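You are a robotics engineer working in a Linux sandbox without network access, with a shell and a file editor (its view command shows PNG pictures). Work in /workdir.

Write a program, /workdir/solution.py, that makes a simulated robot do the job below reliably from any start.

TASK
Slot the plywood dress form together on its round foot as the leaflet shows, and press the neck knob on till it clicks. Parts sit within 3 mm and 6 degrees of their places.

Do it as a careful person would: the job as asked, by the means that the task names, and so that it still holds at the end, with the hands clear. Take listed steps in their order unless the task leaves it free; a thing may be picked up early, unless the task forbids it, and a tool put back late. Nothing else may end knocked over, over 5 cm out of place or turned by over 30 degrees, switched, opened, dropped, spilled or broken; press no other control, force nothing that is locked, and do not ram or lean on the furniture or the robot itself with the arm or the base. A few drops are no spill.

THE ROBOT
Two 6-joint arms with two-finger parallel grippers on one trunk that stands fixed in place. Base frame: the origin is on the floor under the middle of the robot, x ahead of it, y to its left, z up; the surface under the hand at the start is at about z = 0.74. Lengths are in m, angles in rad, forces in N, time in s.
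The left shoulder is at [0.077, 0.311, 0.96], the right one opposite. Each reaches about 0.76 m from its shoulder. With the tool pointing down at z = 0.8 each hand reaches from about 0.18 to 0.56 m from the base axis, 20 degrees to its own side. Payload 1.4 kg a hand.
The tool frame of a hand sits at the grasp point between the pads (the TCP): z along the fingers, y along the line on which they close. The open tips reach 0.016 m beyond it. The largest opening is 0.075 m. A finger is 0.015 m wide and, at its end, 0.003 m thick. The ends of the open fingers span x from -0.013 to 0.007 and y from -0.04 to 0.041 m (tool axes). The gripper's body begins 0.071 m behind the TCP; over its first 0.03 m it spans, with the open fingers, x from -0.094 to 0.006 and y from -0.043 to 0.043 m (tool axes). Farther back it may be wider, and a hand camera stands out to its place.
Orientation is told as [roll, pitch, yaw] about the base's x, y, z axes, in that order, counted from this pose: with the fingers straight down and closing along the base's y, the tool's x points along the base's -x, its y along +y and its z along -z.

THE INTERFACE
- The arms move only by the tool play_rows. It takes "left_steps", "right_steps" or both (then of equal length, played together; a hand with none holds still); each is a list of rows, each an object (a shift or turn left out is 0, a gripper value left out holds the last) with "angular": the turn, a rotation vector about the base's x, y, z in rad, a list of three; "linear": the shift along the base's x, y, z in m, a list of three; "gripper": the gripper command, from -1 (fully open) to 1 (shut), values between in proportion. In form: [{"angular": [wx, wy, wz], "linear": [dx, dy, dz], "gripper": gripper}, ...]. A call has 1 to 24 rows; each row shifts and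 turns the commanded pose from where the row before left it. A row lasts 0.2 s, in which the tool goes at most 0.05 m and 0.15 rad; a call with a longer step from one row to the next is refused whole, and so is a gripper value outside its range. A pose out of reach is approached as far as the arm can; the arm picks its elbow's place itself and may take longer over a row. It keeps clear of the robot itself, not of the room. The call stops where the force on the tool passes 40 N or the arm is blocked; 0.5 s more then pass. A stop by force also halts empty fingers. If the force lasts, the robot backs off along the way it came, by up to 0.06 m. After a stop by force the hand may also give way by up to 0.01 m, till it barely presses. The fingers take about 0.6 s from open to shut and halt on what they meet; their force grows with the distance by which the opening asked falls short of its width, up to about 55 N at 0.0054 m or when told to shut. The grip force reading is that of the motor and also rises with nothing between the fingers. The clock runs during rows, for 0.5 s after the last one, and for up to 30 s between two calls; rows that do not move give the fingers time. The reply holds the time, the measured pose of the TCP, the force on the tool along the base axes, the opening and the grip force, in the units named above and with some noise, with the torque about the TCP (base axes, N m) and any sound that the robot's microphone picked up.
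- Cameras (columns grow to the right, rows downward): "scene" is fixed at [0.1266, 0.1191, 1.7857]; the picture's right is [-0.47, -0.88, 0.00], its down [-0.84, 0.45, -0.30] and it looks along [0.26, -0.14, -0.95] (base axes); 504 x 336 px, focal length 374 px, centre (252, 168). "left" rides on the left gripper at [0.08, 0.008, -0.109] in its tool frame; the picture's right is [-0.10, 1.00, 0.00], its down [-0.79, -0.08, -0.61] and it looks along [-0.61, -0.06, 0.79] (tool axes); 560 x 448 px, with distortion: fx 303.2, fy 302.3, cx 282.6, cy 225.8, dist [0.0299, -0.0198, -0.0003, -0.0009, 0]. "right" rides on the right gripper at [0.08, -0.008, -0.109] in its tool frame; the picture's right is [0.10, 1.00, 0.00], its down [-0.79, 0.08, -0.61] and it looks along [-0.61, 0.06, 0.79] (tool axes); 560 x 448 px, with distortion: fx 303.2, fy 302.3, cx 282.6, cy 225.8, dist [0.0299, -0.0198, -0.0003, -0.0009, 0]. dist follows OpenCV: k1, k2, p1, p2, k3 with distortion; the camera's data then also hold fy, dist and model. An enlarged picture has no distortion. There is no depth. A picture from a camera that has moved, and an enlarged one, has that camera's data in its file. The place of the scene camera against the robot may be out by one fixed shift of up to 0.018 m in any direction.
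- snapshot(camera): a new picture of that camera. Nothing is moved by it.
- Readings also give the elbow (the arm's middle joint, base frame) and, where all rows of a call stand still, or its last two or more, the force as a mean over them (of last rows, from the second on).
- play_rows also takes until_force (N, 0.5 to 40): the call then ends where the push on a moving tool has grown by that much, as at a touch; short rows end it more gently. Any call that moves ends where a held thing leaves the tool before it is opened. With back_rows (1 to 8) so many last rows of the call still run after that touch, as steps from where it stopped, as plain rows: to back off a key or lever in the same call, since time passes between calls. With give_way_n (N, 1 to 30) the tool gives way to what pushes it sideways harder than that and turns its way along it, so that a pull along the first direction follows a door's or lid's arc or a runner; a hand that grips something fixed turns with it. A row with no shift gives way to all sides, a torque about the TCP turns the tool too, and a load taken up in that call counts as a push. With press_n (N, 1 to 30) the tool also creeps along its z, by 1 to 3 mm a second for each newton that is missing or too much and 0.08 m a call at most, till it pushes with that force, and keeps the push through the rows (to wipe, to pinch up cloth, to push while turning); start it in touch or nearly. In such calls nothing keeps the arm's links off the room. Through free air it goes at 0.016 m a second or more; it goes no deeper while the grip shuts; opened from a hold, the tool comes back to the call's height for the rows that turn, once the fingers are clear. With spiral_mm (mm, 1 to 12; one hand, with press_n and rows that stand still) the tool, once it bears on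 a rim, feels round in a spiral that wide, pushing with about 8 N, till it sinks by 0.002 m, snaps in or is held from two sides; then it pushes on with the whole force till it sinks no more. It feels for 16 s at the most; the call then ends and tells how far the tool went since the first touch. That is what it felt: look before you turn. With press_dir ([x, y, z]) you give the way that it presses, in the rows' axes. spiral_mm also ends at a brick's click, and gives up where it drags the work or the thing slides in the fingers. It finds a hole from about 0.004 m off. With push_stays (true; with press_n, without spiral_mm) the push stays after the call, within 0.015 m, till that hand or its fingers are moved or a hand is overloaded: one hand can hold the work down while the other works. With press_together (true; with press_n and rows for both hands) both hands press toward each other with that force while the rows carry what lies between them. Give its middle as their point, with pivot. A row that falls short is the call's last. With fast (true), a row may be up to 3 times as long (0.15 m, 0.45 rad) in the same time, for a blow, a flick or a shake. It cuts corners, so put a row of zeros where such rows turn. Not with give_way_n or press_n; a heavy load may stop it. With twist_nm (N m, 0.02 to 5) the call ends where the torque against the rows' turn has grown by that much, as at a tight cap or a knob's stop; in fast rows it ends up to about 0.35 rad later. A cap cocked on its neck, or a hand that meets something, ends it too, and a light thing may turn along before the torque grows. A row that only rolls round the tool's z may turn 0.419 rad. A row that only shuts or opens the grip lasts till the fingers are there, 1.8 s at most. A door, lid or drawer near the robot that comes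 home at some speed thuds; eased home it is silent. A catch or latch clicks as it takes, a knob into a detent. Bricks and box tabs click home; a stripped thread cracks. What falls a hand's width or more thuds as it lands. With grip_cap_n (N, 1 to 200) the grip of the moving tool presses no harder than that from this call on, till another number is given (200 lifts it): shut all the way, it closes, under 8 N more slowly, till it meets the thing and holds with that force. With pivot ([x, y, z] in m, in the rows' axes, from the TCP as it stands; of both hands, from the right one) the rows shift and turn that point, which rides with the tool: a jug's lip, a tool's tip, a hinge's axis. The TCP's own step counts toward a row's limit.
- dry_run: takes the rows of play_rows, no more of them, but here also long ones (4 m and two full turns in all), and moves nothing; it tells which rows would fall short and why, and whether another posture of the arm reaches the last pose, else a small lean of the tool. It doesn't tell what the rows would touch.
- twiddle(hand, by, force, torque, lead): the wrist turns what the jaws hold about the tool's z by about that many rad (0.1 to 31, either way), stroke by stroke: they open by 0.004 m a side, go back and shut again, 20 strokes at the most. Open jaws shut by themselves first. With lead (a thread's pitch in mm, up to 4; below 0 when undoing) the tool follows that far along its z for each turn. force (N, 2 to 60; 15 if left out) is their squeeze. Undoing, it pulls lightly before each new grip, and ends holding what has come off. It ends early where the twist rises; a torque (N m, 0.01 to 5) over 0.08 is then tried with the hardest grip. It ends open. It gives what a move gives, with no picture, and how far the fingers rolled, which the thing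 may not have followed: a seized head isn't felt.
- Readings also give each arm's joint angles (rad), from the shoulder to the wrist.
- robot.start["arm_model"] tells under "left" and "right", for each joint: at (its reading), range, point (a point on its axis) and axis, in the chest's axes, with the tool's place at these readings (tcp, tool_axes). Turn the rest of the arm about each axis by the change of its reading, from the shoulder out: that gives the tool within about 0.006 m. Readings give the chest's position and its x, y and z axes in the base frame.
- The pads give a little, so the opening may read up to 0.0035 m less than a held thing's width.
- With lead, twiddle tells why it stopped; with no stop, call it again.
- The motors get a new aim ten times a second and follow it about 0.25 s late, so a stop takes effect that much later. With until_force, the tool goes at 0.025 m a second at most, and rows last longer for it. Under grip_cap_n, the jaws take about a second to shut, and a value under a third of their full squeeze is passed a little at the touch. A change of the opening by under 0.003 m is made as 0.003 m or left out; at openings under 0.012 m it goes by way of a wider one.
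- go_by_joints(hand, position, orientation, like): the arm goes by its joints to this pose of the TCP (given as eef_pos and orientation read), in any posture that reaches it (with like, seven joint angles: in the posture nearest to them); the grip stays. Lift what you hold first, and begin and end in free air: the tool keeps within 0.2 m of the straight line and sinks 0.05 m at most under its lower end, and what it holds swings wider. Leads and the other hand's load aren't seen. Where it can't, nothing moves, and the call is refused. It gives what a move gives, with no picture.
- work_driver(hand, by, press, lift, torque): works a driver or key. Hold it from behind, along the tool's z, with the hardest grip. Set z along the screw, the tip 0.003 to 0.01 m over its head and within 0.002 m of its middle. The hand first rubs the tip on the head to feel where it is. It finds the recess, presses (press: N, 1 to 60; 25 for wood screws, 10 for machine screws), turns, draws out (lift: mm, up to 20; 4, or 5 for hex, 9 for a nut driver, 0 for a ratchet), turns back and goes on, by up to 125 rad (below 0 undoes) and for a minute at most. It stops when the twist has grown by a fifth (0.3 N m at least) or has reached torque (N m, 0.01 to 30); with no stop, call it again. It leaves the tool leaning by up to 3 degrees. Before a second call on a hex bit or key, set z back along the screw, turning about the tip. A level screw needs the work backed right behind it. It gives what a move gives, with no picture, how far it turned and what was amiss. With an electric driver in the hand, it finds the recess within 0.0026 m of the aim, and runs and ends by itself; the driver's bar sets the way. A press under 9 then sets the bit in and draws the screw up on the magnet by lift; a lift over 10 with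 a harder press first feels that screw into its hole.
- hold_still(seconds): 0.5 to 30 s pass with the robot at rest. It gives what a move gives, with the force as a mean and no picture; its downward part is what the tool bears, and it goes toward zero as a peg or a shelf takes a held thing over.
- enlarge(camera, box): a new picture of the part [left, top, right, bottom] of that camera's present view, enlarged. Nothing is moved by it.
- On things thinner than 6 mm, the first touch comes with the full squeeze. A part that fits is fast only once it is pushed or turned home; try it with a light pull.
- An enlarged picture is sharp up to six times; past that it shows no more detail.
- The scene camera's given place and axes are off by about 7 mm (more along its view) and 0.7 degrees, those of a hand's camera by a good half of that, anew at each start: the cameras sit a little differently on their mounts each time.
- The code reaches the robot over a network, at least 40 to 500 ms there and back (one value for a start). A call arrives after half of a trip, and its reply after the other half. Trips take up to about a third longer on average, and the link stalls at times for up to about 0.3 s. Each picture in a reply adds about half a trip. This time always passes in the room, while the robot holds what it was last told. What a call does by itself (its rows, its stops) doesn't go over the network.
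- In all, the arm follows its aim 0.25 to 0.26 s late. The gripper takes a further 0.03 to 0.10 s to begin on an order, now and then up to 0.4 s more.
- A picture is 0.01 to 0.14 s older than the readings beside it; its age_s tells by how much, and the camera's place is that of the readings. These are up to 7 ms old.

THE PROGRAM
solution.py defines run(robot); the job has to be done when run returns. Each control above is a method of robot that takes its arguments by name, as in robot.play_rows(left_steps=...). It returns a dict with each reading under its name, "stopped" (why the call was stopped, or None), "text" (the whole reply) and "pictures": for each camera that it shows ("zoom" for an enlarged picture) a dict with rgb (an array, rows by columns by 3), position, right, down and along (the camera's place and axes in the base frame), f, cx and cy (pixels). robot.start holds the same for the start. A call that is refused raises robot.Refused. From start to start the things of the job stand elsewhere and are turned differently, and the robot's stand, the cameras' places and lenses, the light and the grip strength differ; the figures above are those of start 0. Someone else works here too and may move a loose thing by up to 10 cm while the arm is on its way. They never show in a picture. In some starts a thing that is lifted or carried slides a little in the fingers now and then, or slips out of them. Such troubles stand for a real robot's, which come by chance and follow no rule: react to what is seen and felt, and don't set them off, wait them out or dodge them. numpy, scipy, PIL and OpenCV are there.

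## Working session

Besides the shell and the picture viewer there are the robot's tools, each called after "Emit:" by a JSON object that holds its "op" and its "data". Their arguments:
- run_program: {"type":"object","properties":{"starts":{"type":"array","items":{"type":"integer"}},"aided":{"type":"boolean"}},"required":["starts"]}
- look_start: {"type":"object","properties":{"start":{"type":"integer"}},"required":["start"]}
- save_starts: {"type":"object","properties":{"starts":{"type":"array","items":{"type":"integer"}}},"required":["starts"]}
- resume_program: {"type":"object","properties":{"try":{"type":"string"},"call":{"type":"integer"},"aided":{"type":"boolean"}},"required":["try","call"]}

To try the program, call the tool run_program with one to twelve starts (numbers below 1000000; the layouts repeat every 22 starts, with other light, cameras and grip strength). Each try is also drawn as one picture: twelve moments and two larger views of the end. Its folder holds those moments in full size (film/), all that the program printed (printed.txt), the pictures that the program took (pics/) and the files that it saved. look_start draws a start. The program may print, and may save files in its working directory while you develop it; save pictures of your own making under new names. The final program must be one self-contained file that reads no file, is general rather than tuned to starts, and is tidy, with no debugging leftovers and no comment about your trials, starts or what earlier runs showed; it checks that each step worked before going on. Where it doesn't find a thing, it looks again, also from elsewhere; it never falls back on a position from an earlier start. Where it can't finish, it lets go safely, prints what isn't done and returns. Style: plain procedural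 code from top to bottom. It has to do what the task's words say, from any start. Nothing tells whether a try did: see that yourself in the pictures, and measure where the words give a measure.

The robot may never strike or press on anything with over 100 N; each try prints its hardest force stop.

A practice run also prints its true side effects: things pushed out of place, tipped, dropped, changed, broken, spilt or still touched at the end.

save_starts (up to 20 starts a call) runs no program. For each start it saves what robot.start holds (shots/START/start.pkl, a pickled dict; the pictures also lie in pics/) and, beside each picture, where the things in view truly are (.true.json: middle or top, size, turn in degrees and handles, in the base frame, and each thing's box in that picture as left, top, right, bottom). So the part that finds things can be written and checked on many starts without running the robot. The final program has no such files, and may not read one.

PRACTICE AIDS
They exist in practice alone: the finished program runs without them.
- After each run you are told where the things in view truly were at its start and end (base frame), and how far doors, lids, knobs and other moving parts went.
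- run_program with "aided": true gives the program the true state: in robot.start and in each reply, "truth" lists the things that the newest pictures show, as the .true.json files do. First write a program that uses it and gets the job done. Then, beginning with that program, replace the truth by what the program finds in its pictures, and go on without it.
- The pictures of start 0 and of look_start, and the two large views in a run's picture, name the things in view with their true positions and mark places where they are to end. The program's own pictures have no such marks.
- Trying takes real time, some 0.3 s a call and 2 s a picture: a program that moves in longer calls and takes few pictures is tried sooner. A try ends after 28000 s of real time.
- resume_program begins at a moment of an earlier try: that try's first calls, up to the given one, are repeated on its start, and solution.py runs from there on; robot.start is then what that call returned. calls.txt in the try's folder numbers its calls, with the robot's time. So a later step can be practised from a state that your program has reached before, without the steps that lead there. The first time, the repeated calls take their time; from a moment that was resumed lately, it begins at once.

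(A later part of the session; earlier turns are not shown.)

```bash
cd /workdir/dev; cat src/d_*.py src/e_*.py
```

```text
# ---------------------------------------------------------------- the filter

ARM_SPREADS = {'base': (0.5, 0.8, 0.5, 6, 6, 6), 'camera': (0.4, 0.4, 0.4, 5, 5, 5)}
JOINT_SPREAD = np.radians([0.9, 0.6, 0.6, 2.2, 2.2, 2.2])
WOBBLE = (0.2, 0.2, 0.2, 0.8, 0.8, 0.8)
NAMES = ['scene', *SHAPES, *HANDS] + [f'{hand} {part}' for hand in HANDS for part in ('base', 'joints', 'sag', 'camera')]
SLOTS = {name: slice(6 * k, 6 * k + 6) for k, name in enumerate(NAMES)}
SIZE = 6 * len(NAMES)


def picture_pose(picture):
    axes = np.array([picture[key] for key in ('right', 'down', 'along')]).T
    return pose(Rotation.from_matrix(axes).as_matrix(), picture['position'])


def read_pose(reply, hand):
    return pose(Rotation.from_euler('xyz', reply[hand + '_orientation']).as_matrix() @ DOWN, reply[hand + '_eef_pos'])


def new_world(robot):
    """All that is known: the filter's state and covariance, and what each thing rests on or in."""
    world = dict(robot=robot, x=np.zeros(SIZE), P=np.zeros((SIZE, SIZE)), local={}, parent={}, reply=robot.start,
                 told={}, mount={}, lens={}, racked=set(), last_seen={}, seated=[], turned=0, clicked=False, setbacks=0)
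    put(world, 'scene', picture_pose(robot.start['pictures']['scene']), None, variances((0.7, 0.7, 0.7, 12, 12, 12)))
    for hand in HANDS:
        world['told'][hand] = read_pose(robot.start, hand)
        world['mount'][hand] = inverse(world['told'][hand]) @ picture_pose(robot.start['pictures'][hand])
        put(world, hand + ' base', pose(place=shoulder(hand)), None, variances(ARM_SPREADS['base']))
        put(world, hand + ' joints', None, None, np.diag(JOINT_SPREAD ** 2))
        put(world, hand + ' sag', None, None, np.diag((0.8 * YIELD) ** 2))
        put(world, hand, np.eye(4), None, variances(WOBBLE))
        put(world, hand + ' camera', world['mount'][hand], hand, variances(ARM_SPREADS['camera']))
    return world


def put(world, name, local, parent, covariance):
    slot = SLOTS[name]
    world['local'][name], world['parent'][name] = local, parent
    world['x'][slot] = world['P'][slot] = world['P'][:, slot] = 0
    world['P'][slot, slot] = covariance


def things(world):
    return [name for name in SHAPES if name in world['local']]


def held_by(world, hand):
    return next((name for name in things(world) if world['parent'][name] == hand), None)


def joint_errors(world, hand, torques):
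    return world['x'][SLOTS[hand + ' joints']] + (YIELD + world['x'][SLOTS[hand + ' sag']]) * torques


def base_error(world, hand):
    return where(world, hand + ' base') @ pose(place=-shoulder(hand))


def true_tool(world, hand, joints):
    """Where the tool truly is at these joint readings."""
    bent = joints + joint_errors(world, hand, gravity_torques(hand, joints))
    return base_error(world, hand) @ arm_chain(hand, bent)[2] @ from_twist(world['x'][SLOTS[hand]])


def frame(world, name):
    """The pose of a body in the base frame, and how its twist there depends on the state."""
    T, J = np.eye(4), np.zeros((6, SIZE))
    if name in HANDS:
        joints = arm_joints(name, world['told'][name])[0]
        torques = gravity_torques(name, joints)
        points, axes, T = arm_chain(name, joints + joint_errors(world, name, torques))
        T, J = base_error(world, name) @ T, frame(world, name + ' base')[1]
        screws = adjoint(base_error(world, name)) @ np.c_[axes, np.cross(points, axes)].T
        J[:, SLOTS[name + ' joints']], J[:, SLOTS[name + ' sag']] = screws, screws * torques
    elif world['parent'][name]:
        T, J = frame(world, world['parent'][name])
    T = T @ world['local'][name] @ from_twist(world['x'][SLOTS[name]])
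    J[:, SLOTS[name]] += adjoint(T)
    return T, J


def where(world, name):
    return frame(world, name)[0]


def middle(world, name):
    return apply(where(world, name), middle_of(name))


def relative(world, base, name):
    """The pose of a body seen from another, and how its own twist depends on the state."""
    (A, Ja), (B, Jb) = frame(world, base), frame(world, name)
    return inverse(A) @ B, adjoint(inverse(B)) @ (Jb - Ja)


def attach(world, name, parent):
    """From now on the thing moves with this parent, or with nothing."""
    T, J = frame(world, name)
    T, D = relative(world, parent, name) if parent else (T, adjoint(inverse(T)) @ J)
    F = np.eye(SIZE)
    F[SLOTS[name]] = D
    world['local'][name], world['parent'][name], world['P'] = T, parent, F @ world['P'] @ F.T
    world['x'][SLOTS[name]] = 0


def about(T, centre, spread):
    """The covariance of a body's own twist when it stirs about a point, in the base frame's axes."""
    A = adjoint(inverse(T) @ pose(place=centre))
    return A @ variances(spread) @ A.T


def loosen(world, name, spread):
    T = where(world, name)
    world['P'][SLOTS[name], SLOTS[name]] += about(T, T[:3, 3], spread)


def unrest(world, name):
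    """How a thing may have stirred unseen, for one unit of doubt."""
    Q, parent, T = np.zeros((SIZE, SIZE)), world['parent'][name], where(world, name)
    if parent in HANDS:
        own = about(T, where(world, parent)[:3, 3], (1, 1, 1, 0.7, 0.7, 0.7))
    elif parent:
        Q, own = unrest(world, parent), about(T, T[:3, 3], (0.5, 0.5, 0.5, 0.3, 0.3, 0.8))
    else:
        lean = 0.05 if name == 'foot' else 0.7
        own = about(T, T[:3, 3], (lean, lean, 1.2, 1, 1, lean / 2))
    Q[SLOTS[name], SLOTS[name]] += own + variances((0, 0, 2.5 * (name in HOOPS), 0, 0, 0))
    return Q


def absorb(world, camera, name, seen, noise):
    """Take in a measured pose of a body in a camera's frame."""
    start, P = world['x'], world['P']
    for _ in range(3):
        T, D = relative(world, camera, name)
        S = D @ P @ D.T + noise
        gain = np.linalg.solve(S, D @ P).T
        world['x'] = start + gain @ (to_twist(inverse(T) @ seen) + D @ (world['x'] - start))
    P = P - gain @ S @ gain.T
    world['P'] = (P + P.T) / 2
    for thing in things(world):
        world['local'][thing] = world['local'][thing] @ from_twist(world['x'][SLOTS[thing]])
        world['x'][SLOTS[thing]] = 0


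def note_tool(world, hand, told):
    """Take in a new reading of a tool; what its model does not explain fades as it travels."""
    distance, angle = apart(world['told'][hand], told)
    keep, slot = np.exp(-(distance + 3 * angle + 1 + 4 * (distance > 0.3)) / 150), SLOTS[hand]
    world['told'][hand] = told
    world['x'][slot] *= keep
    world['P'][slot] *= keep
    world['P'][:, slot] *= keep
    world['P'][slot, slot] += (1 - keep ** 2) * variances(WOBBLE)
    slot = SLOTS[hand + ' joints']
    world['P'][slot, slot] += (1 - keep ** 2) * np.diag((0.015 * JOINT_SPREAD) ** 2)


def joints_for(world, hand, T):
    """The joint readings at which the tool truly has this pose, and the margin left to the arm's limits."""
    T = inverse(base_error(world, hand)) @ T @ inverse(from_twist(world['x'][SLOTS[hand]]))
    joints, slack = arm_joints(hand, T)
    joints = joints - joint_errors(world, hand, gravity_torques(hand, joints))
    return joints, min(slack, 0.1 * np.minimum(joints - LOWEST, HIGHEST - joints).min())


# ---------------------------------------------------------------- vision

RAIL = 0.013
TONES = np.array([(1 / 3, 1.5, 0), (1 / 3, -1.5, 1.2), (1 / 3, 0, -1.2)], np.float32)


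def sample(image, pixels):
    pixels = pixels.astype(np.float32)
    return cv2.remap(image, pixels[..., 0], pixels[..., 1], cv2.INTER_LINEAR)


def white_of(picture):
    """The hue that white has in a camera, from the brightest unclipped pixels of a wide picture."""
    rgb = picture['rgb'].reshape(-1, 3)
    levels = np.log(rgb[rgb.max(1) < 252] + 4.0)
    hues = -np.diff(levels[levels.sum(1) > np.percentile(levels.sum(1), 88)], axis=1)
    return np.clip(np.median(hues, axis=0), (-0.08, 0), (0.1, 0.17))


def make_view(picture, camera, white):
    """A picture without distortion, with its hues, its gradients and the distances from its edges."""
    rgb, f = picture['rgb'], picture['f']
    if 'dist' in picture:
        lens = np.array([[f, 0, picture['cx']], [0, picture['fy'], picture['cy']], [0, 0, 1]])
        maps = cv2.initUndistortRectifyMap(lens, picture['dist'], None, lens * [1, f / lens[1, 1], 1],
                                           rgb.shape[1::-1], cv2.CV_32F)
        rgb = cv2.remap(rgb, *maps, cv2.INTER_CUBIC, borderMode=cv2.BORDER_REPLICATE)
    levels = np.log(cv2.GaussianBlur(rgb.astype(np.float32), (0, 0), 1.2) + 4)
    hues = -np.diff(levels, axis=2) - white * np.clip((255 - rgb.max(2, keepdims=True)) / 10, 0, 1)
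    smooth = cv2.GaussianBlur(rgb.astype(np.float32), (0, 0), 0.9)
    brightest = cv2.GaussianBlur(cv2.dilate(smooth, np.ones((9, 9))), (0, 0), 2) + 15
    gx, gy = (cv2.Sobel(smooth, cv2.CV_32F, *order, scale=1 / 7) / brightest @ TONES for order in ((1, 0), (0, 1)))
    xx, xy, yy = (gx * gx).sum(2), (gx * gy).sum(2), (gy * gy).sum(2)
    angle, strength = 0.5 * np.arctan2(2 * xy, xx - yy), np.sqrt(xx + yy)
    grid, across = np.dstack(np.indices(angle.shape)[::-1]), np.dstack([np.cos(angle), np.sin(angle)])
    ridge = (strength > 0.02) & (strength >= sample(strength, grid + across)) & (strength > sample(strength, grid - across))
    lines = [ridge & (np.abs(wrapped(np.degrees(angle) - 15 * k, 180)) < 17) for k in range(12)]
    distances = [cv2.distanceTransform((~line).astype(np.uint8), cv2.DIST_L2, 3) for line in lines]
    return dict(camera=camera, rgb=rgb, f=f, centre=np.array([picture['cx'], picture['cy']]) - 0.5, gx=gx, gy=gy,
                size=np.array(rgb.shape[1::-1]), hues=hues, light=levels.mean(2), distances=np.minimum(distances, 99))


def likeness(view, colour):
    """For each pixel, from 0 to 1, how well it has that colour."""
    if colour not in view:
        off = (((view['hues'] - HUES[colour][:2]) / HUES[colour][2:]) ** 2).sum(2)
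        darkest = np.percentile(view['light'], 95) - 0.9 if colour == 'white' else 3.0
        view[colour] = (np.clip(4 * (view['light'] - darkest), 0, 1) / (1 + off ** 3)).astype(np.float32)
    return view[colour]


def project(view, points):
    return points[..., :2] / np.maximum(points[..., 2:], 0.01) * view['f'] + view['centre']


def in_picture(view, points, border=4):
    pixels = project(view, points)
    return (points[..., 2] > 0.03) & (pixels > border).all(-1) & (pixels < view['size'] - 1 - border).all(-1)


def look_up(image, pixels, *layer):
    pixels = np.round(pixels).astype(int)
    return image[(*layer, np.clip(pixels[..., 1], 0, image.shape[-2] - 1), np.clip(pixels[..., 0], 0, image.shape[-1] - 1))]


def edge_normals(T, edges, shifts=0):
    """The unit normals of edge samples in the picture, and the nearest of the twelve directions."""
    points, tangents = apply(T, edges[:, :3]) + shifts, edges[:, 3:6] @ T[:3, :3].T
    along = tangents[:, :2] * points[..., 2:] - points[..., :2] * tangents[:, 2:]
    normals = unit(along[..., ::-1] * [-1, 1])
    return normals, np.round(heading_of(normals.T).T / 15).astype(int) % 12


def nearness(view, points, directions, blur):
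    """For rows of edge points, from 0 to 1, how near they lie to edges of the picture that run their way."""
    near = 1 / (1 + (look_up(view['distances'], project(view, points), directions) / blur) ** 2)
    return np.where(in_picture(view, points, 0), near, 0.15).mean(-1)


def behind_slab(solid, points, eye, margin):
    points = points @ solid['axes']
    rays = eye @ solid['axes'] - points + 1e-9
    a, b = (solid['low'] - margin - points) / rays, (solid['high'] + margin - points) / rays
    enter, leave = np.maximum(np.minimum(a, b).max(1), 0), np.minimum(np.maximum(a, b).min(1), 1)
    hidden = enter < leave
    t = enter[hidden, None] + (leave - enter)[hidden, None] * np.linspace(0, 1, 14)
    passed = points[hidden, None] + t[..., None] * rays[hidden, None]
    hidden[hidden] = (outline_distance(solid, passed) < margin - 0.2 * MM).any(1)
    return hidden


def behind_hull(planes, points, eye, margin):
    slopes = (eye - points) @ planes[:, :3].T + 1e-9
    t = (margin - points @ planes[:, :3].T - planes[:, 3]) / slopes
    return np.where(slopes < 0, t, 0).max(1) < np.where(slopes > 0, t, 1).min(1)


def screens(world, camera, name):
    """All that may hide a thing from a camera: a test, its shape, and the camera's pose in its frame."""
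    eye = where(world, camera)
    found = [(behind_slab, solid, inverse(where(world, other)) @ eye) for other in things(world)
             if other != name and other not in BOARDS for solid in SHAPES[other]['solids']]
    return found + [(behind_hull, hull, inverse(where(world, hand)) @ eye) for hand in HANDS
                    for hull in gripper_hulls(world['reply'][hand + '_opening'])]


def facing(name, T, racked):
    """The edge and skin samples of a thing that look toward the camera."""
    edges, skin, eye = SHAPES[name]['edges'], SHAPES[name]['skin'], inverse(T)[:3, 3]
    rays = unit(eye - edges[:, :3])
    one, other = (rays * edges[:, 6:9]).sum(1) > 0, (rays * edges[:, 9:12]).sum(1) > 0
    edges = edges[((one != other) | one & (edges[:, 12] > 0)) & (np.abs((rays * edges[:, 3:6]).sum(1)) < 0.97)]
    skin = skin[(unit(eye - skin[:, :3]) * skin[:, 3:]).sum(1) > 0.25]
    lowest = RAIL if racked else -1
    return edges[edges[:, 2] > lowest], skin[skin[:, 2] > lowest]


def visible(view, name, T, racked, others):
    """The edge and skin samples that a view shows of a thing at this pose, and their share of the edges."""
    edges, skin = facing(name, T, racked)
    points = np.r_[edges[:, :3] + 0.4 * MM * (edges[:, 6:9] + edges[:, 9:12]), skin[:, :3] + 0.4 * MM * skin[:, 3:]]
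    shown = np.ones(len(points), bool)
    for solid in SHAPES[name]['solids']:
        shown &= ~behind_slab(solid, points, inverse(T)[:3, 3], 0)
    whole = shown[:len(edges)].sum()
    points = apply(T, points)
    shown &= in_picture(view, points)
    for test, shape, eye in others:
        shown[shown] = ~test(shape, apply(eye, points[shown]), eye[:3, 3], 0.7 * MM)
    return edges[shown[:len(edges)]], skin[shown[len(edges):]], shown[:len(edges)].sum() / max(whole, 1)


def thinned(rows, count):
    return rows[np.linspace(0, len(rows) - 1, min(len(rows), count)).astype(int)]


def best_twist(view, edges, T, covariance):
    """Draw poses from the covariance and breed the one whose edges lie best on those of the picture."""
    edges = thinned(edges, 150)
    directions, root = edge_normals(T, edges)[1], np.linalg.cholesky(covariance + 1e-12 * np.eye(6))

    def placed(draws):
        twists = draws @ root.T
        axes = T[:3, :3] @ Rotation.from_rotvec(twists[:, :3]).as_matrix()
        return (edges[:, :3] @ axes.transpose(0, 2, 1) + apply(T, twists[:, 3:])[:, None]).astype(np.float32)

    def scores(draws, blur):
        return nearness(view, placed(draws), directions, blur) - 0.004 * (draws ** 2).sum(1)

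    motion = 20 * (project(view, placed(0.05 * np.eye(6))) - project(view, placed(np.zeros((1, 6))))).reshape(6, -1)
    power, modes = np.linalg.eigh(motion @ motion.T / len(edges))
    pixels = np.sqrt(np.maximum(power, 1e-9))
    blur = max(1.5, pixels.max() / 7)
    draws = RANDOM.normal(size=(2000, 6)) @ (modes * np.minimum(1.2, pixels / blur / 2)).T
    draws[0] = 0
    draws = draws[np.r_[0, np.argsort(-scores(draws, blur))[:19]]]
    while True:
        for _ in range(2):
            steps = RANDOM.normal(size=(len(draws), 30, 6)) @ (modes * np.minimum(0.5, 0.5 * blur / pixels)).T
            steps[:, 0] = 0
            brood = draws[:, None] + steps
            marks = scores(brood.reshape(-1, 6), blur).reshape(len(draws), -1)
            draws, marks = brood[np.arange(len(draws)), marks.argmax(1)], marks.max(1)
        if blur <= 1.5:
            return root @ draws[marks.argmax()]
        draws, blur = draws[np.argsort(-marks)[:max(6, len(draws) * 2 // 3)]], max(1.5, 0.6 * blur)


def edge_offsets(view, pixels, normals, blur):
    """How far along its normal the picture's edge lies from each sample, and how sure that is."""
    steps = np.arange(-int(2.5 * blur) - 2, int(2.5 * blur) + 3)
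    places = pixels[:, None] + normals[:, None] * steps[:, None]
    gx, gy = sample(view['gx'], places), sample(view['gy'], places)
    nx, ny = normals[:, 0, None, None], normals[:, 1, None, None]
    across, along = np.linalg.norm(gx * nx + gy * ny, axis=2), np.linalg.norm(gy * nx - gx * ny, axis=2)
    before, peak, after = across[:, :-2], across[:, 1:-1], across[:, 2:]
    clean = np.maximum(peak - 1.5 * along[:, 1:-1] - 0.006, 0) * (peak > before) * (peak >= after)
    offsets = steps[1:-1] + np.clip(0.5 * (before - after) / np.minimum(before - 2 * peak + after, -1e-9), -1, 1)
    weights = clean / (clean + 0.025) * np.exp(-0.5 * (offsets / blur) ** 2)
    total = weights.sum(1)
    return (weights * offsets).sum(1) / (total + 1e-9), total / (total + 0.15)


def fit_edges(view, edges, T, twist, covariance):
    """Settle the edges on the picture's: the pose, its covariance and the share of edges borne out."""
    prior = np.linalg.inv(covariance + 1e-12 * np.eye(6))
    finest = max(0.8, 0.22 * MM * view['f'] / apply(T, edges[:, :3].mean(0))[2])
    for blur in finest * np.array([2.5, 2, 1.5, 1.2, 1, 1, 1]):
        seen = T @ from_twist(twist)
        points, normals = apply(seen, edges[:, :3]), edge_normals(seen, edges)[0]
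        slopes = np.c_[normals, -(normals * points[:, :2]).sum(1) / points[:, 2]] * view['f'] / points[:, 2:]
        slopes = slopes @ seen[:3, :3]
        H = np.c_[np.cross(edges[:, :3], slopes), slopes]
        offsets, sure = edge_offsets(view, project(view, points), normals, blur)
        weighed = H.T * sure / (1.5 * finest) ** 2
        twist = twist + np.linalg.solve(weighed @ H + prior, weighed @ offsets - prior @ twist)
    centre = edges[:, :3].mean(0)
    depth = np.r_[0, 0, 0, inverse(seen)[:3, 3] - centre] * 0.2 * MM / np.linalg.norm(edges[:, :3].std(0))
    noise = np.linalg.inv(weighed @ H + prior / 25) + np.outer(depth, depth) + about(np.eye(4), centre, (0.2, 0.2, 0.2, 0.1, 0.1, 0.1))
    return T @ from_twist(twist), noise, np.mean(sure > 0.5)


def measure(view, name, T, covariance, racked, others):
    """Match a thing in a view near this pose: how much of it shows, and how well its edges and colour are borne out."""
    edges = visible(view, name, T, racked, others)[0]
    if len(edges) < 25:
        return dict(support=0, colour=0, share=0)
    twist = best_twist(view, edges, T, covariance)
    edges, skin, share = visible(view, name, T @ from_twist(twist), racked, others)
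    if len(edges) < 25:
        return dict(support=0, colour=0, share=0)
    seen, noise, support = fit_edges(view, edges, T, twist, covariance)
    hues = look_up(likeness(view, SHAPES[name]['colour']), project(view, apply(seen, skin[:, :3])))
    colour = (hues.sum() + 3) / (len(hues) + 3)
    noise = noise + variances((0.4, 0.4, 0.3, 1.5, 1.5, 1.5)) * (name in BOARDS)
    return dict(pose=seen, noise=noise, share=share, skin=len(skin), colour=colour,
                support=support / (0.87 if name in HOOPS else 1))


def take_in(world, camera, name, match):
    """Take in a match unless it is too surprising; only a plain one may show that the thing has stirred."""
    Q, (T, D) = unrest(world, name), relative(world, camera, name)
    for hand in set(HANDS) & {world['parent'][camera]} - {world['parent'][name]}:
        Q[SLOTS[hand], SLOTS[hand]] += variances(WOBBLE) / 2
    surprise = to_twist(inverse(T) @ match['pose'])
    plain = match['share'] > 0.4 and match['support'] > 0.7 and match['colour'] > 0.2
    for stir in (0.07, 0.3, 1, 3, 10)[:5 if plain else 2]:
        P = world['P'] + stir ** 2 * Q
        if surprise @ np.linalg.solve(D @ P @ D.T + match['noise'], surprise) < 16:
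            world['P'] = P
            absorb(world, camera, name, match['pose'], match['noise'])
            return True
    return False


def observe(world, view, name, doubts=(0.7, 3)):
    """Measure a known thing in a view, searching ever wider, and take it in; true if it was seen."""
    camera, Q, matches = view['camera'], unrest(world, name), []
    (T, D), others = relative(world, camera, name), screens(world, camera, name)
    for doubt in doubts:
        matches.append(measure(view, name, T, D @ (world['P'] + doubt ** 2 * Q) @ D.T, name in world['racked'], others))
        if matches[-1]['support'] > 0.84 or not matches[-1]['share']:
            break
    return any(match['support'] > 0.62 and take_in(world, camera, name, match)
               for match in sorted(matches, key=lambda match: -match['support']))


def calibrate_camera(world, hand, picture):
    """Find where the camera sits on its hand from the outline of the open fingers."""
    view, edges = make_view(picture, hand + ' camera', 0), finger_edges(WIDEST)
    T, D = relative(world, view['camera'], hand)
    covariance = D @ world['P'] @ D.T
    seen, noise, support = fit_edges(view, edges, T, best_twist(view, edges, T, 2 * covariance), covariance)
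    if support > 0.6:
        absorb(world, view['camera'], hand, seen, noise)
    return support > 0.6


def take_view(world, source, points):
    """A picture from the scene camera or a hand's, enlarged so that these points fill it."""
    lens, camera = world['lens'][source], source + ' camera' * (source in HANDS)
    size = lens['size']
    pixels = np.clip(project(lens, apply(inverse(where(world, camera)), points)), 0, size)
    span = size * np.clip((np.ptp(pixels, axis=0) / size).max(), 1 / 4.5, 1)
    corner = np.clip((pixels.min(0) + pixels.max(0) - span) / 2, 0, size - span)
    if span[0] > 0.9 * size[0]:
        picture = world['robot'].snapshot(camera=source)['pictures'][source]
    else:
        picture = world['robot'].enlarge(camera=source, box=[*corner.tolist(), *(corner + span).tolist()])['pictures']['zoom']
    return make_view(picture, camera, lens['white'])


def look(world, hand, names, also=(), above=0):
    """Take one picture of what these things show above a height; returns those seen in it."""
    points = np.concatenate([apply(where(world, name), thinned(SHAPES[name]['edges'], 40)[:, :3]) for name in names])
    points[:, 2] = np.maximum(points[:, 2], above)
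    D = relative(world, hand + ' camera', names[0])[1]
    border = 0.009 + 2.5 * np.sqrt(np.trace((D @ world['P'] @ D.T)[3:, 3:]) / 3)
    view = take_view(world, hand, np.concatenate([points + border * axis for axis in (X, Y, Z, -X, -Y, -Z)]))
    seen = {name for name in names if observe(world, view, name, (0.7, 3, 9))}
    return seen | {name for name in also if name in things(world) and name not in names and observe(world, view, name)}
```

```bash
cd /workdir/dev; cat src/f_*.py src/g_*.py
```

```text
# ---------------------------------------------------------------- motion

def play(world, hand, rows, **options):
    """Run rows in calls of an allowed length; returns the last reply."""
    for k in range(0, len(rows), 24):
        reply = world['robot'].play_rows(**{hand + '_steps': rows[k:k + 24]}, **options)
        world['reply'] = {**world['reply'], **reply}
        for each in HANDS:
            note_tool(world, each, read_pose(world['reply'], each))
        if reply['stopped']:
            break
    return reply


def rows_between(A, B, step):
    shift, rotation = B[:3, 3] - A[:3, 3], Rotation.from_matrix(B[:3, :3] @ A[:3, :3].T).as_rotvec()
    count = int(max(np.linalg.norm(shift) / step, np.linalg.norm(rotation) / min(4 * step, 0.14))) + 1
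    return [{'linear': (shift / count).tolist(), 'angular': (rotation / count).tolist()}] * count


def set_fingers(world, hand, opening):
    """Ask for an opening and return the one reached."""
    order = float(np.clip(1 - 2 * opening / WIDEST, -1, 1))
    return play(world, hand, [{'gripper': order}])[hand + '_opening']


def check_load(world, hand):
    name = held_by(world, hand)
    if name and world['reply'][hand + '_opening'] < 0.003:
        forget(world, name)
        raise Setback(f'the {name} slipped out of the fingers')


def aim_for(world, hand, T):
    """The reading at which the tool truly has this pose."""
    return arm_chain(hand, joints_for(world, hand, T)[0])[2]


def nudge(world, hand, T, step=0.01, **options):
    """Move the tool straight to a true pose; returns the rows played."""
    rows = rows_between(world['told'][hand], aim_for(world, hand, T), step)
    play(world, hand, rows, **options)
    check_load(world, hand)
    return rows


def settle(world, hand, T, tolerance, point=np.zeros(3)):
    """Bring a point of the tool within so many mm of where this pose has it, always from above.

    Friction holds each joint short of its aim, but by the same amount after every descent.
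    """
    for gain in (1, 1, 0.8, 0.8, 0.6, 0.6):
        told, aim = world['told'][hand], aim_for(world, hand, T)
        error = (apply(aim, point) - apply(told, point)) * [1, 1, 0.3] / MM
        if np.linalg.norm(error) < tolerance and apart(told, aim)[1] < 0.2 + tolerance:
            break
        aim = told @ from_twist(gain * to_twist(inverse(told) @ aim))
        over = shifted(aim, Z * 0.01)
        play(world, hand, rows_between(told, over, 0.008) + rows_between(over, aim, 0.003))
        check_load(world, hand)


def follow(poses, step):
    return [row for A, B in zip(poses, poses[1:]) for row in rows_between(A, B, step)]


def undone(rows):
    return [{key: np.negative(value).tolist() for key, value in row.items()} for row in rows[::-1]]


def rise(world, hand, height):
    nudge(world, hand, shifted(where(world, hand), Z * height), 0.007)


def other_hand(hand):
    return next(each for each in HANDS if each != hand)


def surroundings(world, hand, ignore=(), sweep=0):
    """What a hand has to keep clear of: the solids of the things, and as balls the other arm, which may sink by the sweep."""
    other = other_hand(hand)
    solids = [(inverse(where(world, name)), solid, middle(world, name), radius_of(name)) for name in things(world)
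              if name not in ignore and world['parent'][name] != hand for solid in SHAPES[name]['solids']]
    joints = arm_chain(other, arm_joints(other, world['told'][other])[0])[0]
    arm = np.c_[np.r_[np.linspace(joints[2], joints[3], 6), joints[4:5]], np.full(7, 0.045)]
    balls = gripper_balls(world['reply'][other + '_opening'])
    balls = np.r_[thinned(balls, 50), BALLS]
    balls = np.r_[arm, np.c_[apply(where(world, other), balls[:, :3]), balls[:, 3] + 0.015]]
    return solids, np.concatenate([balls - [0, 0, depth, 0] for depth in np.arange(0, sweep + 0.02, 0.03)])


def clearance(around, balls, T):
    """How far balls that ride with the tool at this pose stay from the table and all around."""
    solids, other_arm = around
    points, radii = apply(T, balls[:, :3]), balls[:, 3]
    gap = (points[:, 2] - radii).min() - TABLE
    for into, solid, centre, radius in solids:
        near = np.linalg.norm(points - centre, axis=1) - radii - radius < gap
        if near.any():
            gap = min(gap, (solid_distance(solid, apply(into, points[near])) - radii[near]).min())
    few = np.r_[0:len(points):17, np.nonzero(radii > 0.02)[0]]
    between = np.linalg.norm(points[few, None] - other_arm[:, :3], axis=2) - radii[few, None] - other_arm[:, 3]
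    return min(gap, between.min())


def hand_balls(world, hand):
    """The hand as it is now, with what it holds."""
    balls, name = gripper_balls(world['reply'][hand + '_opening']), held_by(world, hand)
    if not name:
        return balls
    load = apply(relative(world, hand, name)[0], thinned(SHAPES[name]['edges'], 200)[:, :3])
    return np.r_[balls, np.c_[load, np.zeros(len(load))]]


def home(hand):
    return pose(tool_axes(0, 20), (0.29, 0.42 * HANDS[hand], 0.99))


def route(world, hand, stops):
    """Joint readings along the way through these poses, or None if one of them is out of reach."""
    corners, path = [joints_for(world, hand, T) for T in stops], []
    if min(margin for _, margin in corners[1:]) < 0.002:
        return None
    for (a, _), (b, _) in zip(corners, corners[1:]):
        count = int(np.ceil(np.abs((b - a) * [0.55, 0.5, 0.45, 0.3, 0.2, 0.13]).max() / 0.012))
        path += list(np.linspace(a, b, count + 1)[1:])
    return path


def travel(world, hand, goal):
    """Go to a pose over the lowest way that keeps clear of everything."""
    start, around, balls = where(world, hand), surroundings(world, hand), hand_balls(world, hand)
    ends, best = [(T[:3, 3], clearance(around, balls, T)) for T in (start, goal)], (-0.004, None)
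    for detour, height in ((d, h) for d in ([], [home(hand)]) for h in (0, 0.85, 0.89, 0.93, 0.97, 1.01, 1.05, 1.09)):
        up, down = (shifted(T, Z * max(0, height - T[2, 3])) for T in (start, goal))
        path = route(world, hand, [start, up, *detour, down, goal])
        if path is None:
            continue
        spare = min([1] + [clearance(around, balls, T) - min([0.025] + [gap - MM + 0.2 * np.linalg.norm(T[:3, 3] - end)
                                                                     for end, gap in ends])
                           for T in (true_tool(world, hand, joints) for joints in path)])
        if spare > best[0] or best[1] is None and spare > -0.02:
            best = spare, path
        if spare >= 0:
            break
    if best[1] is None:
        raise Setback(f'the {hand} hand has no free way')
    rows = follow([world['told'][hand]] + [arm_chain(hand, joints)[2] for joints in best[1][::-2][::-1]], 0.035)
    stopped = play(world, hand, rows)['stopped'] if rows else None
    check_load(world, hand)
    if stopped:
        raise Setback(f'the {hand} hand was stopped on its way: {stopped}')
    settle(world, hand, goal, 4)


def go_home(world):
    """Take the empty hands out of the way, the higher one first."""
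    for hand in sorted(HANDS, key=lambda hand: -world['told'][hand][2, 3]):
        if not held_by(world, hand) and apart(where(world, hand), home(hand))[0] > 15:
            travel(world, hand, home(hand))


def face_spot(world, hand, spot, distance, elevation, headings, sweep=0):
    """Bring a hand's camera to look at a spot, as nearly from this elevation and one of these headings as it can."""
    around, balls = surroundings(world, hand, sweep=sweep), gripper_balls(WIDEST)
    options = [(min(abs(wrapped(heading - wish)) for wish in headings) / 25 + abs(up - elevation) / 20 + farther / 0.04,
                heading, up, distance + farther)
               for heading in range(-110, 111, 10) for up in range(10, 71, 10) for farther in (0, 0.04, 0.1, 0.18)]
    for _, heading, up, away in sorted(options):
        axes = tool_axes(heading, 67 - up)
        T = pose(axes, spot - away * turn(Z, heading) @ turn(Y, up) @ X - axes @ world['mount'][hand][:3, 3])
        if joints_for(world, hand, T)[1] > 0.012 and clearance(around, balls, T) > 0.025:
            if world['reply'][hand + '_opening'] < WIDEST - 0.003 and not held_by(world, hand):
                set_fingers(world, hand, WIDEST)
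            return travel(world, hand, T)
    raise Setback(f'the {hand} camera cannot be brought to look')


def azimuth(hand, spot):
    return heading_of(spot - shoulder(hand))


# ---------------------------------------------------------------- finding things

# Spots that together show the part of the table within reach.
SPOTS = [np.array([x, y, TABLE + 0.02]) for x in (0.54, 0.38) for y in (0.05, 0.3, -0.2, -0.42)]


def rests(name, tumbled):
    """The ways a thing may lie: its axes, the height of what it lies on, its leeway in degrees and mm, is it racked."""
    yaws = [turn(Z, angle) for angle in range(0, 360, 15)]
    if name == 'foot':
        return [(R, 0, 0.05, 0.3, False) for R in yaws[:6]]
    if name in BOARDS:
        return [(turn(Z, angle), 0, 0.05, 0.3, False) for angle in range(0, 180, 10)]
    if name in HOOPS:
        return [(np.eye(3), 8, 8, 8, False) if tumbled else (np.eye(3), 16, 0.3, 0.5, False)]
    if name == 'knob':
        tipped = [R @ turn(Y, tilt) for tilt in (90, 138) for R in yaws] + [R @ turn(Y, 22) for R in yaws[::3]]
        return [(R, 4, 8, 5, False) for R in [np.eye(3), turn(Y, 180)] + tipped]
    lopsided = name == 'narrow bodice'
    flat = [(R @ turn(X, tilt), 5, 10, 8, False) for R in yaws for tilt in (90, -90)[:1 + lopsided]]
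    return flat if tumbled else [(R, 8, 1, 0.5, True) for R in yaws[:12 + 12 * lopsided]]


def likely_poses(world, view, name, tumbled):
    """For each way of lying, the place in the view where colour and outline fit best; the best ones first."""
    into, colour = inverse(where(world, view['camera'])), likeness(view, SHAPES[name]['colour'])
    step, found = max(0.0025, radius_of(name) / 10), []
    grid = np.mgrid[0.26:0.71:step, -0.6:0.6:step, 0:1].reshape(3, -1).T
    for other in things(world):
        distance = np.linalg.norm((grid - middle(world, other))[:, :2], axis=1)
        if other in BOARDS.get(name, ()):
            grid = grid[distance < 0.13]
        elif other != name and other not in BOARDS:
            grid = grid[distance > 0.4 * radius_of(other)]
    spots = apply(into, grid + Z * (TABLE + 0.014))
    reach = 2 * int(0.5 * radius_of(name) * view['f'] / np.median(np.abs(spots[:, 2]))) + 9
    grid = grid[in_picture(view, spots, -20) & (look_up(cv2.dilate(colour, np.ones((reach, reach))), project(view, spots)) > 0.6)]
    for rest in rests(name, tumbled) if len(grid) else ():
        axes, floor, _, _, racked = rest
        centre = grid.mean(0)
        T = lying(name, axes, centre + Z * (TABLE + floor * MM))
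        edges, skin = facing(name, into @ T, racked)
        if len(skin) < 5:
            continue
        shifts = ((grid - centre) @ into[:3, :3].T)[:, None].astype(np.float32)
        hues = look_up(colour, project(view, apply(into @ T, thinned(skin, 13)[:, :3]).astype(np.float32) + shifts)).mean(1)
        keep, edges = np.nonzero(hues > 0.4)[0], thinned(edges, 70)
        if len(keep):
            blur = max(1.5, 0.7 * step * view['f'] / (into @ T)[2, 3])
            marks = np.minimum(hues[keep], 0.8) * nearness(view, apply(into @ T, edges[:, :3]) + shifts[keep],
                                                           edge_normals(into @ T, edges, shifts[keep])[1], blur)
            found.append((marks.max(), shifted(T, grid[keep[marks.argmax()]] - centre), rest))
    return [entry[1:] for entry in sorted(found, key=lambda entry: -entry[0]) if entry[0] > 0.3]


def find_in(world, view, name, tumbled):
    """Search a whole view for a thing and take it in; true if it was there."""
    camera, matches = view['camera'], []
    into, others = inverse(where(world, camera)), screens(world, camera, name)
    for T, (_, _, lean, rise, racked) in likely_poses(world, view, name, tumbled)[:8 if name == 'knob' else 3]:
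        centre, play = apply(T, middle_of(name)), 1.5 + radius_of(name) / 12 / MM
        match = measure(view, name, into @ T, about(T, centre, (lean + 2.5, lean + 2.5, 8, play, play, rise + 4)),
                        racked, others)
        mark = match['support'] * min(1, match['colour'] / 0.7)
        if mark > 0.7 and match['share'] > (0.5 if name in BOARDS else 0.65) and match['skin'] > 10:
            matches.append((mark, match, T, about(T, centre, (lean, lean, 30, 50, 50, rise)), racked))
    if not matches:
        return False
    _, match, T, covariance, racked = max(matches, key=lambda entry: entry[0])
    put(world, name, T, None, covariance)
    absorb(world, camera, name, match['pose'], match['noise'])
    (world['racked'].add if racked else world['racked'].discard)(name)
    return True


def forget(world, name):
    world['last_seen'][name] = middle(world, name)
    del world['local'][name]


def view_spot(world, source, spot, radius):
    """A view of the table round a spot, from above."""
    if source in HANDS:
        face_spot(world, source, spot, 0.18 + radius, 50, [azimuth(source, spot) / 2])
    view = take_view(world, source, spot + np.r_[np.c_[circle(radius, 12), np.zeros(12)], [(X + Z) * radius * 0.65]])
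    for name in things(world):
        observe(world, view, name)
    return view


def survey(world):
    """Look over the table with both hands' cameras until every thing is found."""
    order = ('foot', 'tall skirt', 'short skirt', 'wide bodice', 'narrow bodice', *HOOPS, *BOARDS, 'knob')
    for spot in SPOTS:
        missing = [name for name in order if name not in things(world)]
        if set(missing) <= set(BOARDS):
            break
        view = view_spot(world, 'left' if spot[1] > 0 else 'right', spot, 0.18)
        for name in missing:
            if name not in BOARDS or len(set(BOARDS[name]) & set(things(world))) > 1:
                find_in(world, view, name, False)


def search(world, name):
    """Look for a lost thing where it was last seen, then all over the table with either hand."""
    near = np.clip(world['last_seen'].get(name, SPOTS[0]), (0.34, -0.5, 0), (0.62, 0.5, TABLE + 0.02))
    spots = [near] + sorted(SPOTS, key=lambda spot: np.linalg.norm(spot - near))
    for side, radius in ((1, 0.14), (-1, 0.18)):
        for spot in spots:
            hand = 'left' if side * spot[1] > 0 else 'right'
            hand = other_hand(hand) if held_by(world, hand) else hand
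            if side < 0 and abs(spot[1]) > 0.25:
                hand = other_hand(hand)
            if not held_by(world, other_hand(hand)):
                travel(world, other_hand(hand), home(other_hand(hand)))
            view = view_spot(world, hand, spot, radius)
            if find_in(world, view, name, False) or name in PANELS + HOOPS and find_in(world, view, name, True):
                return
    raise Setback(f'the {name} cannot be found')


def free_spots(world, hand, radius):
    """Bare spots of the table in front of a hand, the roomiest and handiest first."""
    spots = np.mgrid[0.35:0.52:0.04, -0.3:0.31:0.04, TABLE:1].reshape(3, -1).T
    view = view_spot(world, 'scene', spots.mean(0), 0.32)
    seen = apply(inverse(where(world, 'scene')), spots)
    bare = look_up(view['distances'].min(0), project(view, seen)) * seen[:, 2] / view['f']
    room = np.min([solid_distance(solid, apply(into, spots)) for into, solid, _, _ in surroundings(world, hand)[0]], axis=0)
    marks = np.minimum(room, radius + 0.05) + np.minimum(bare, radius + 0.02) - np.abs(spots[:, 1] - 0.1 * HANDS[hand]) / 10
    return spots[np.argsort(-marks)]


def wake_up(world):
    """Calibrate the hands' cameras and move the hands out of the way."""
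    for source in ('scene', *HANDS):
        picture = world['robot'].start['pictures'][source]
        world['lens'][source] = dict(f=picture['f'], centre=np.array([picture['cx'], picture['cy']]),
                                     size=np.array(picture['rgb'].shape[1::-1]), white=white_of(picture))
        if source in HANDS and not calibrate_camera(world, source, picture):
            print(f'the {source} camera could not be calibrated')
    go_home(world)
```

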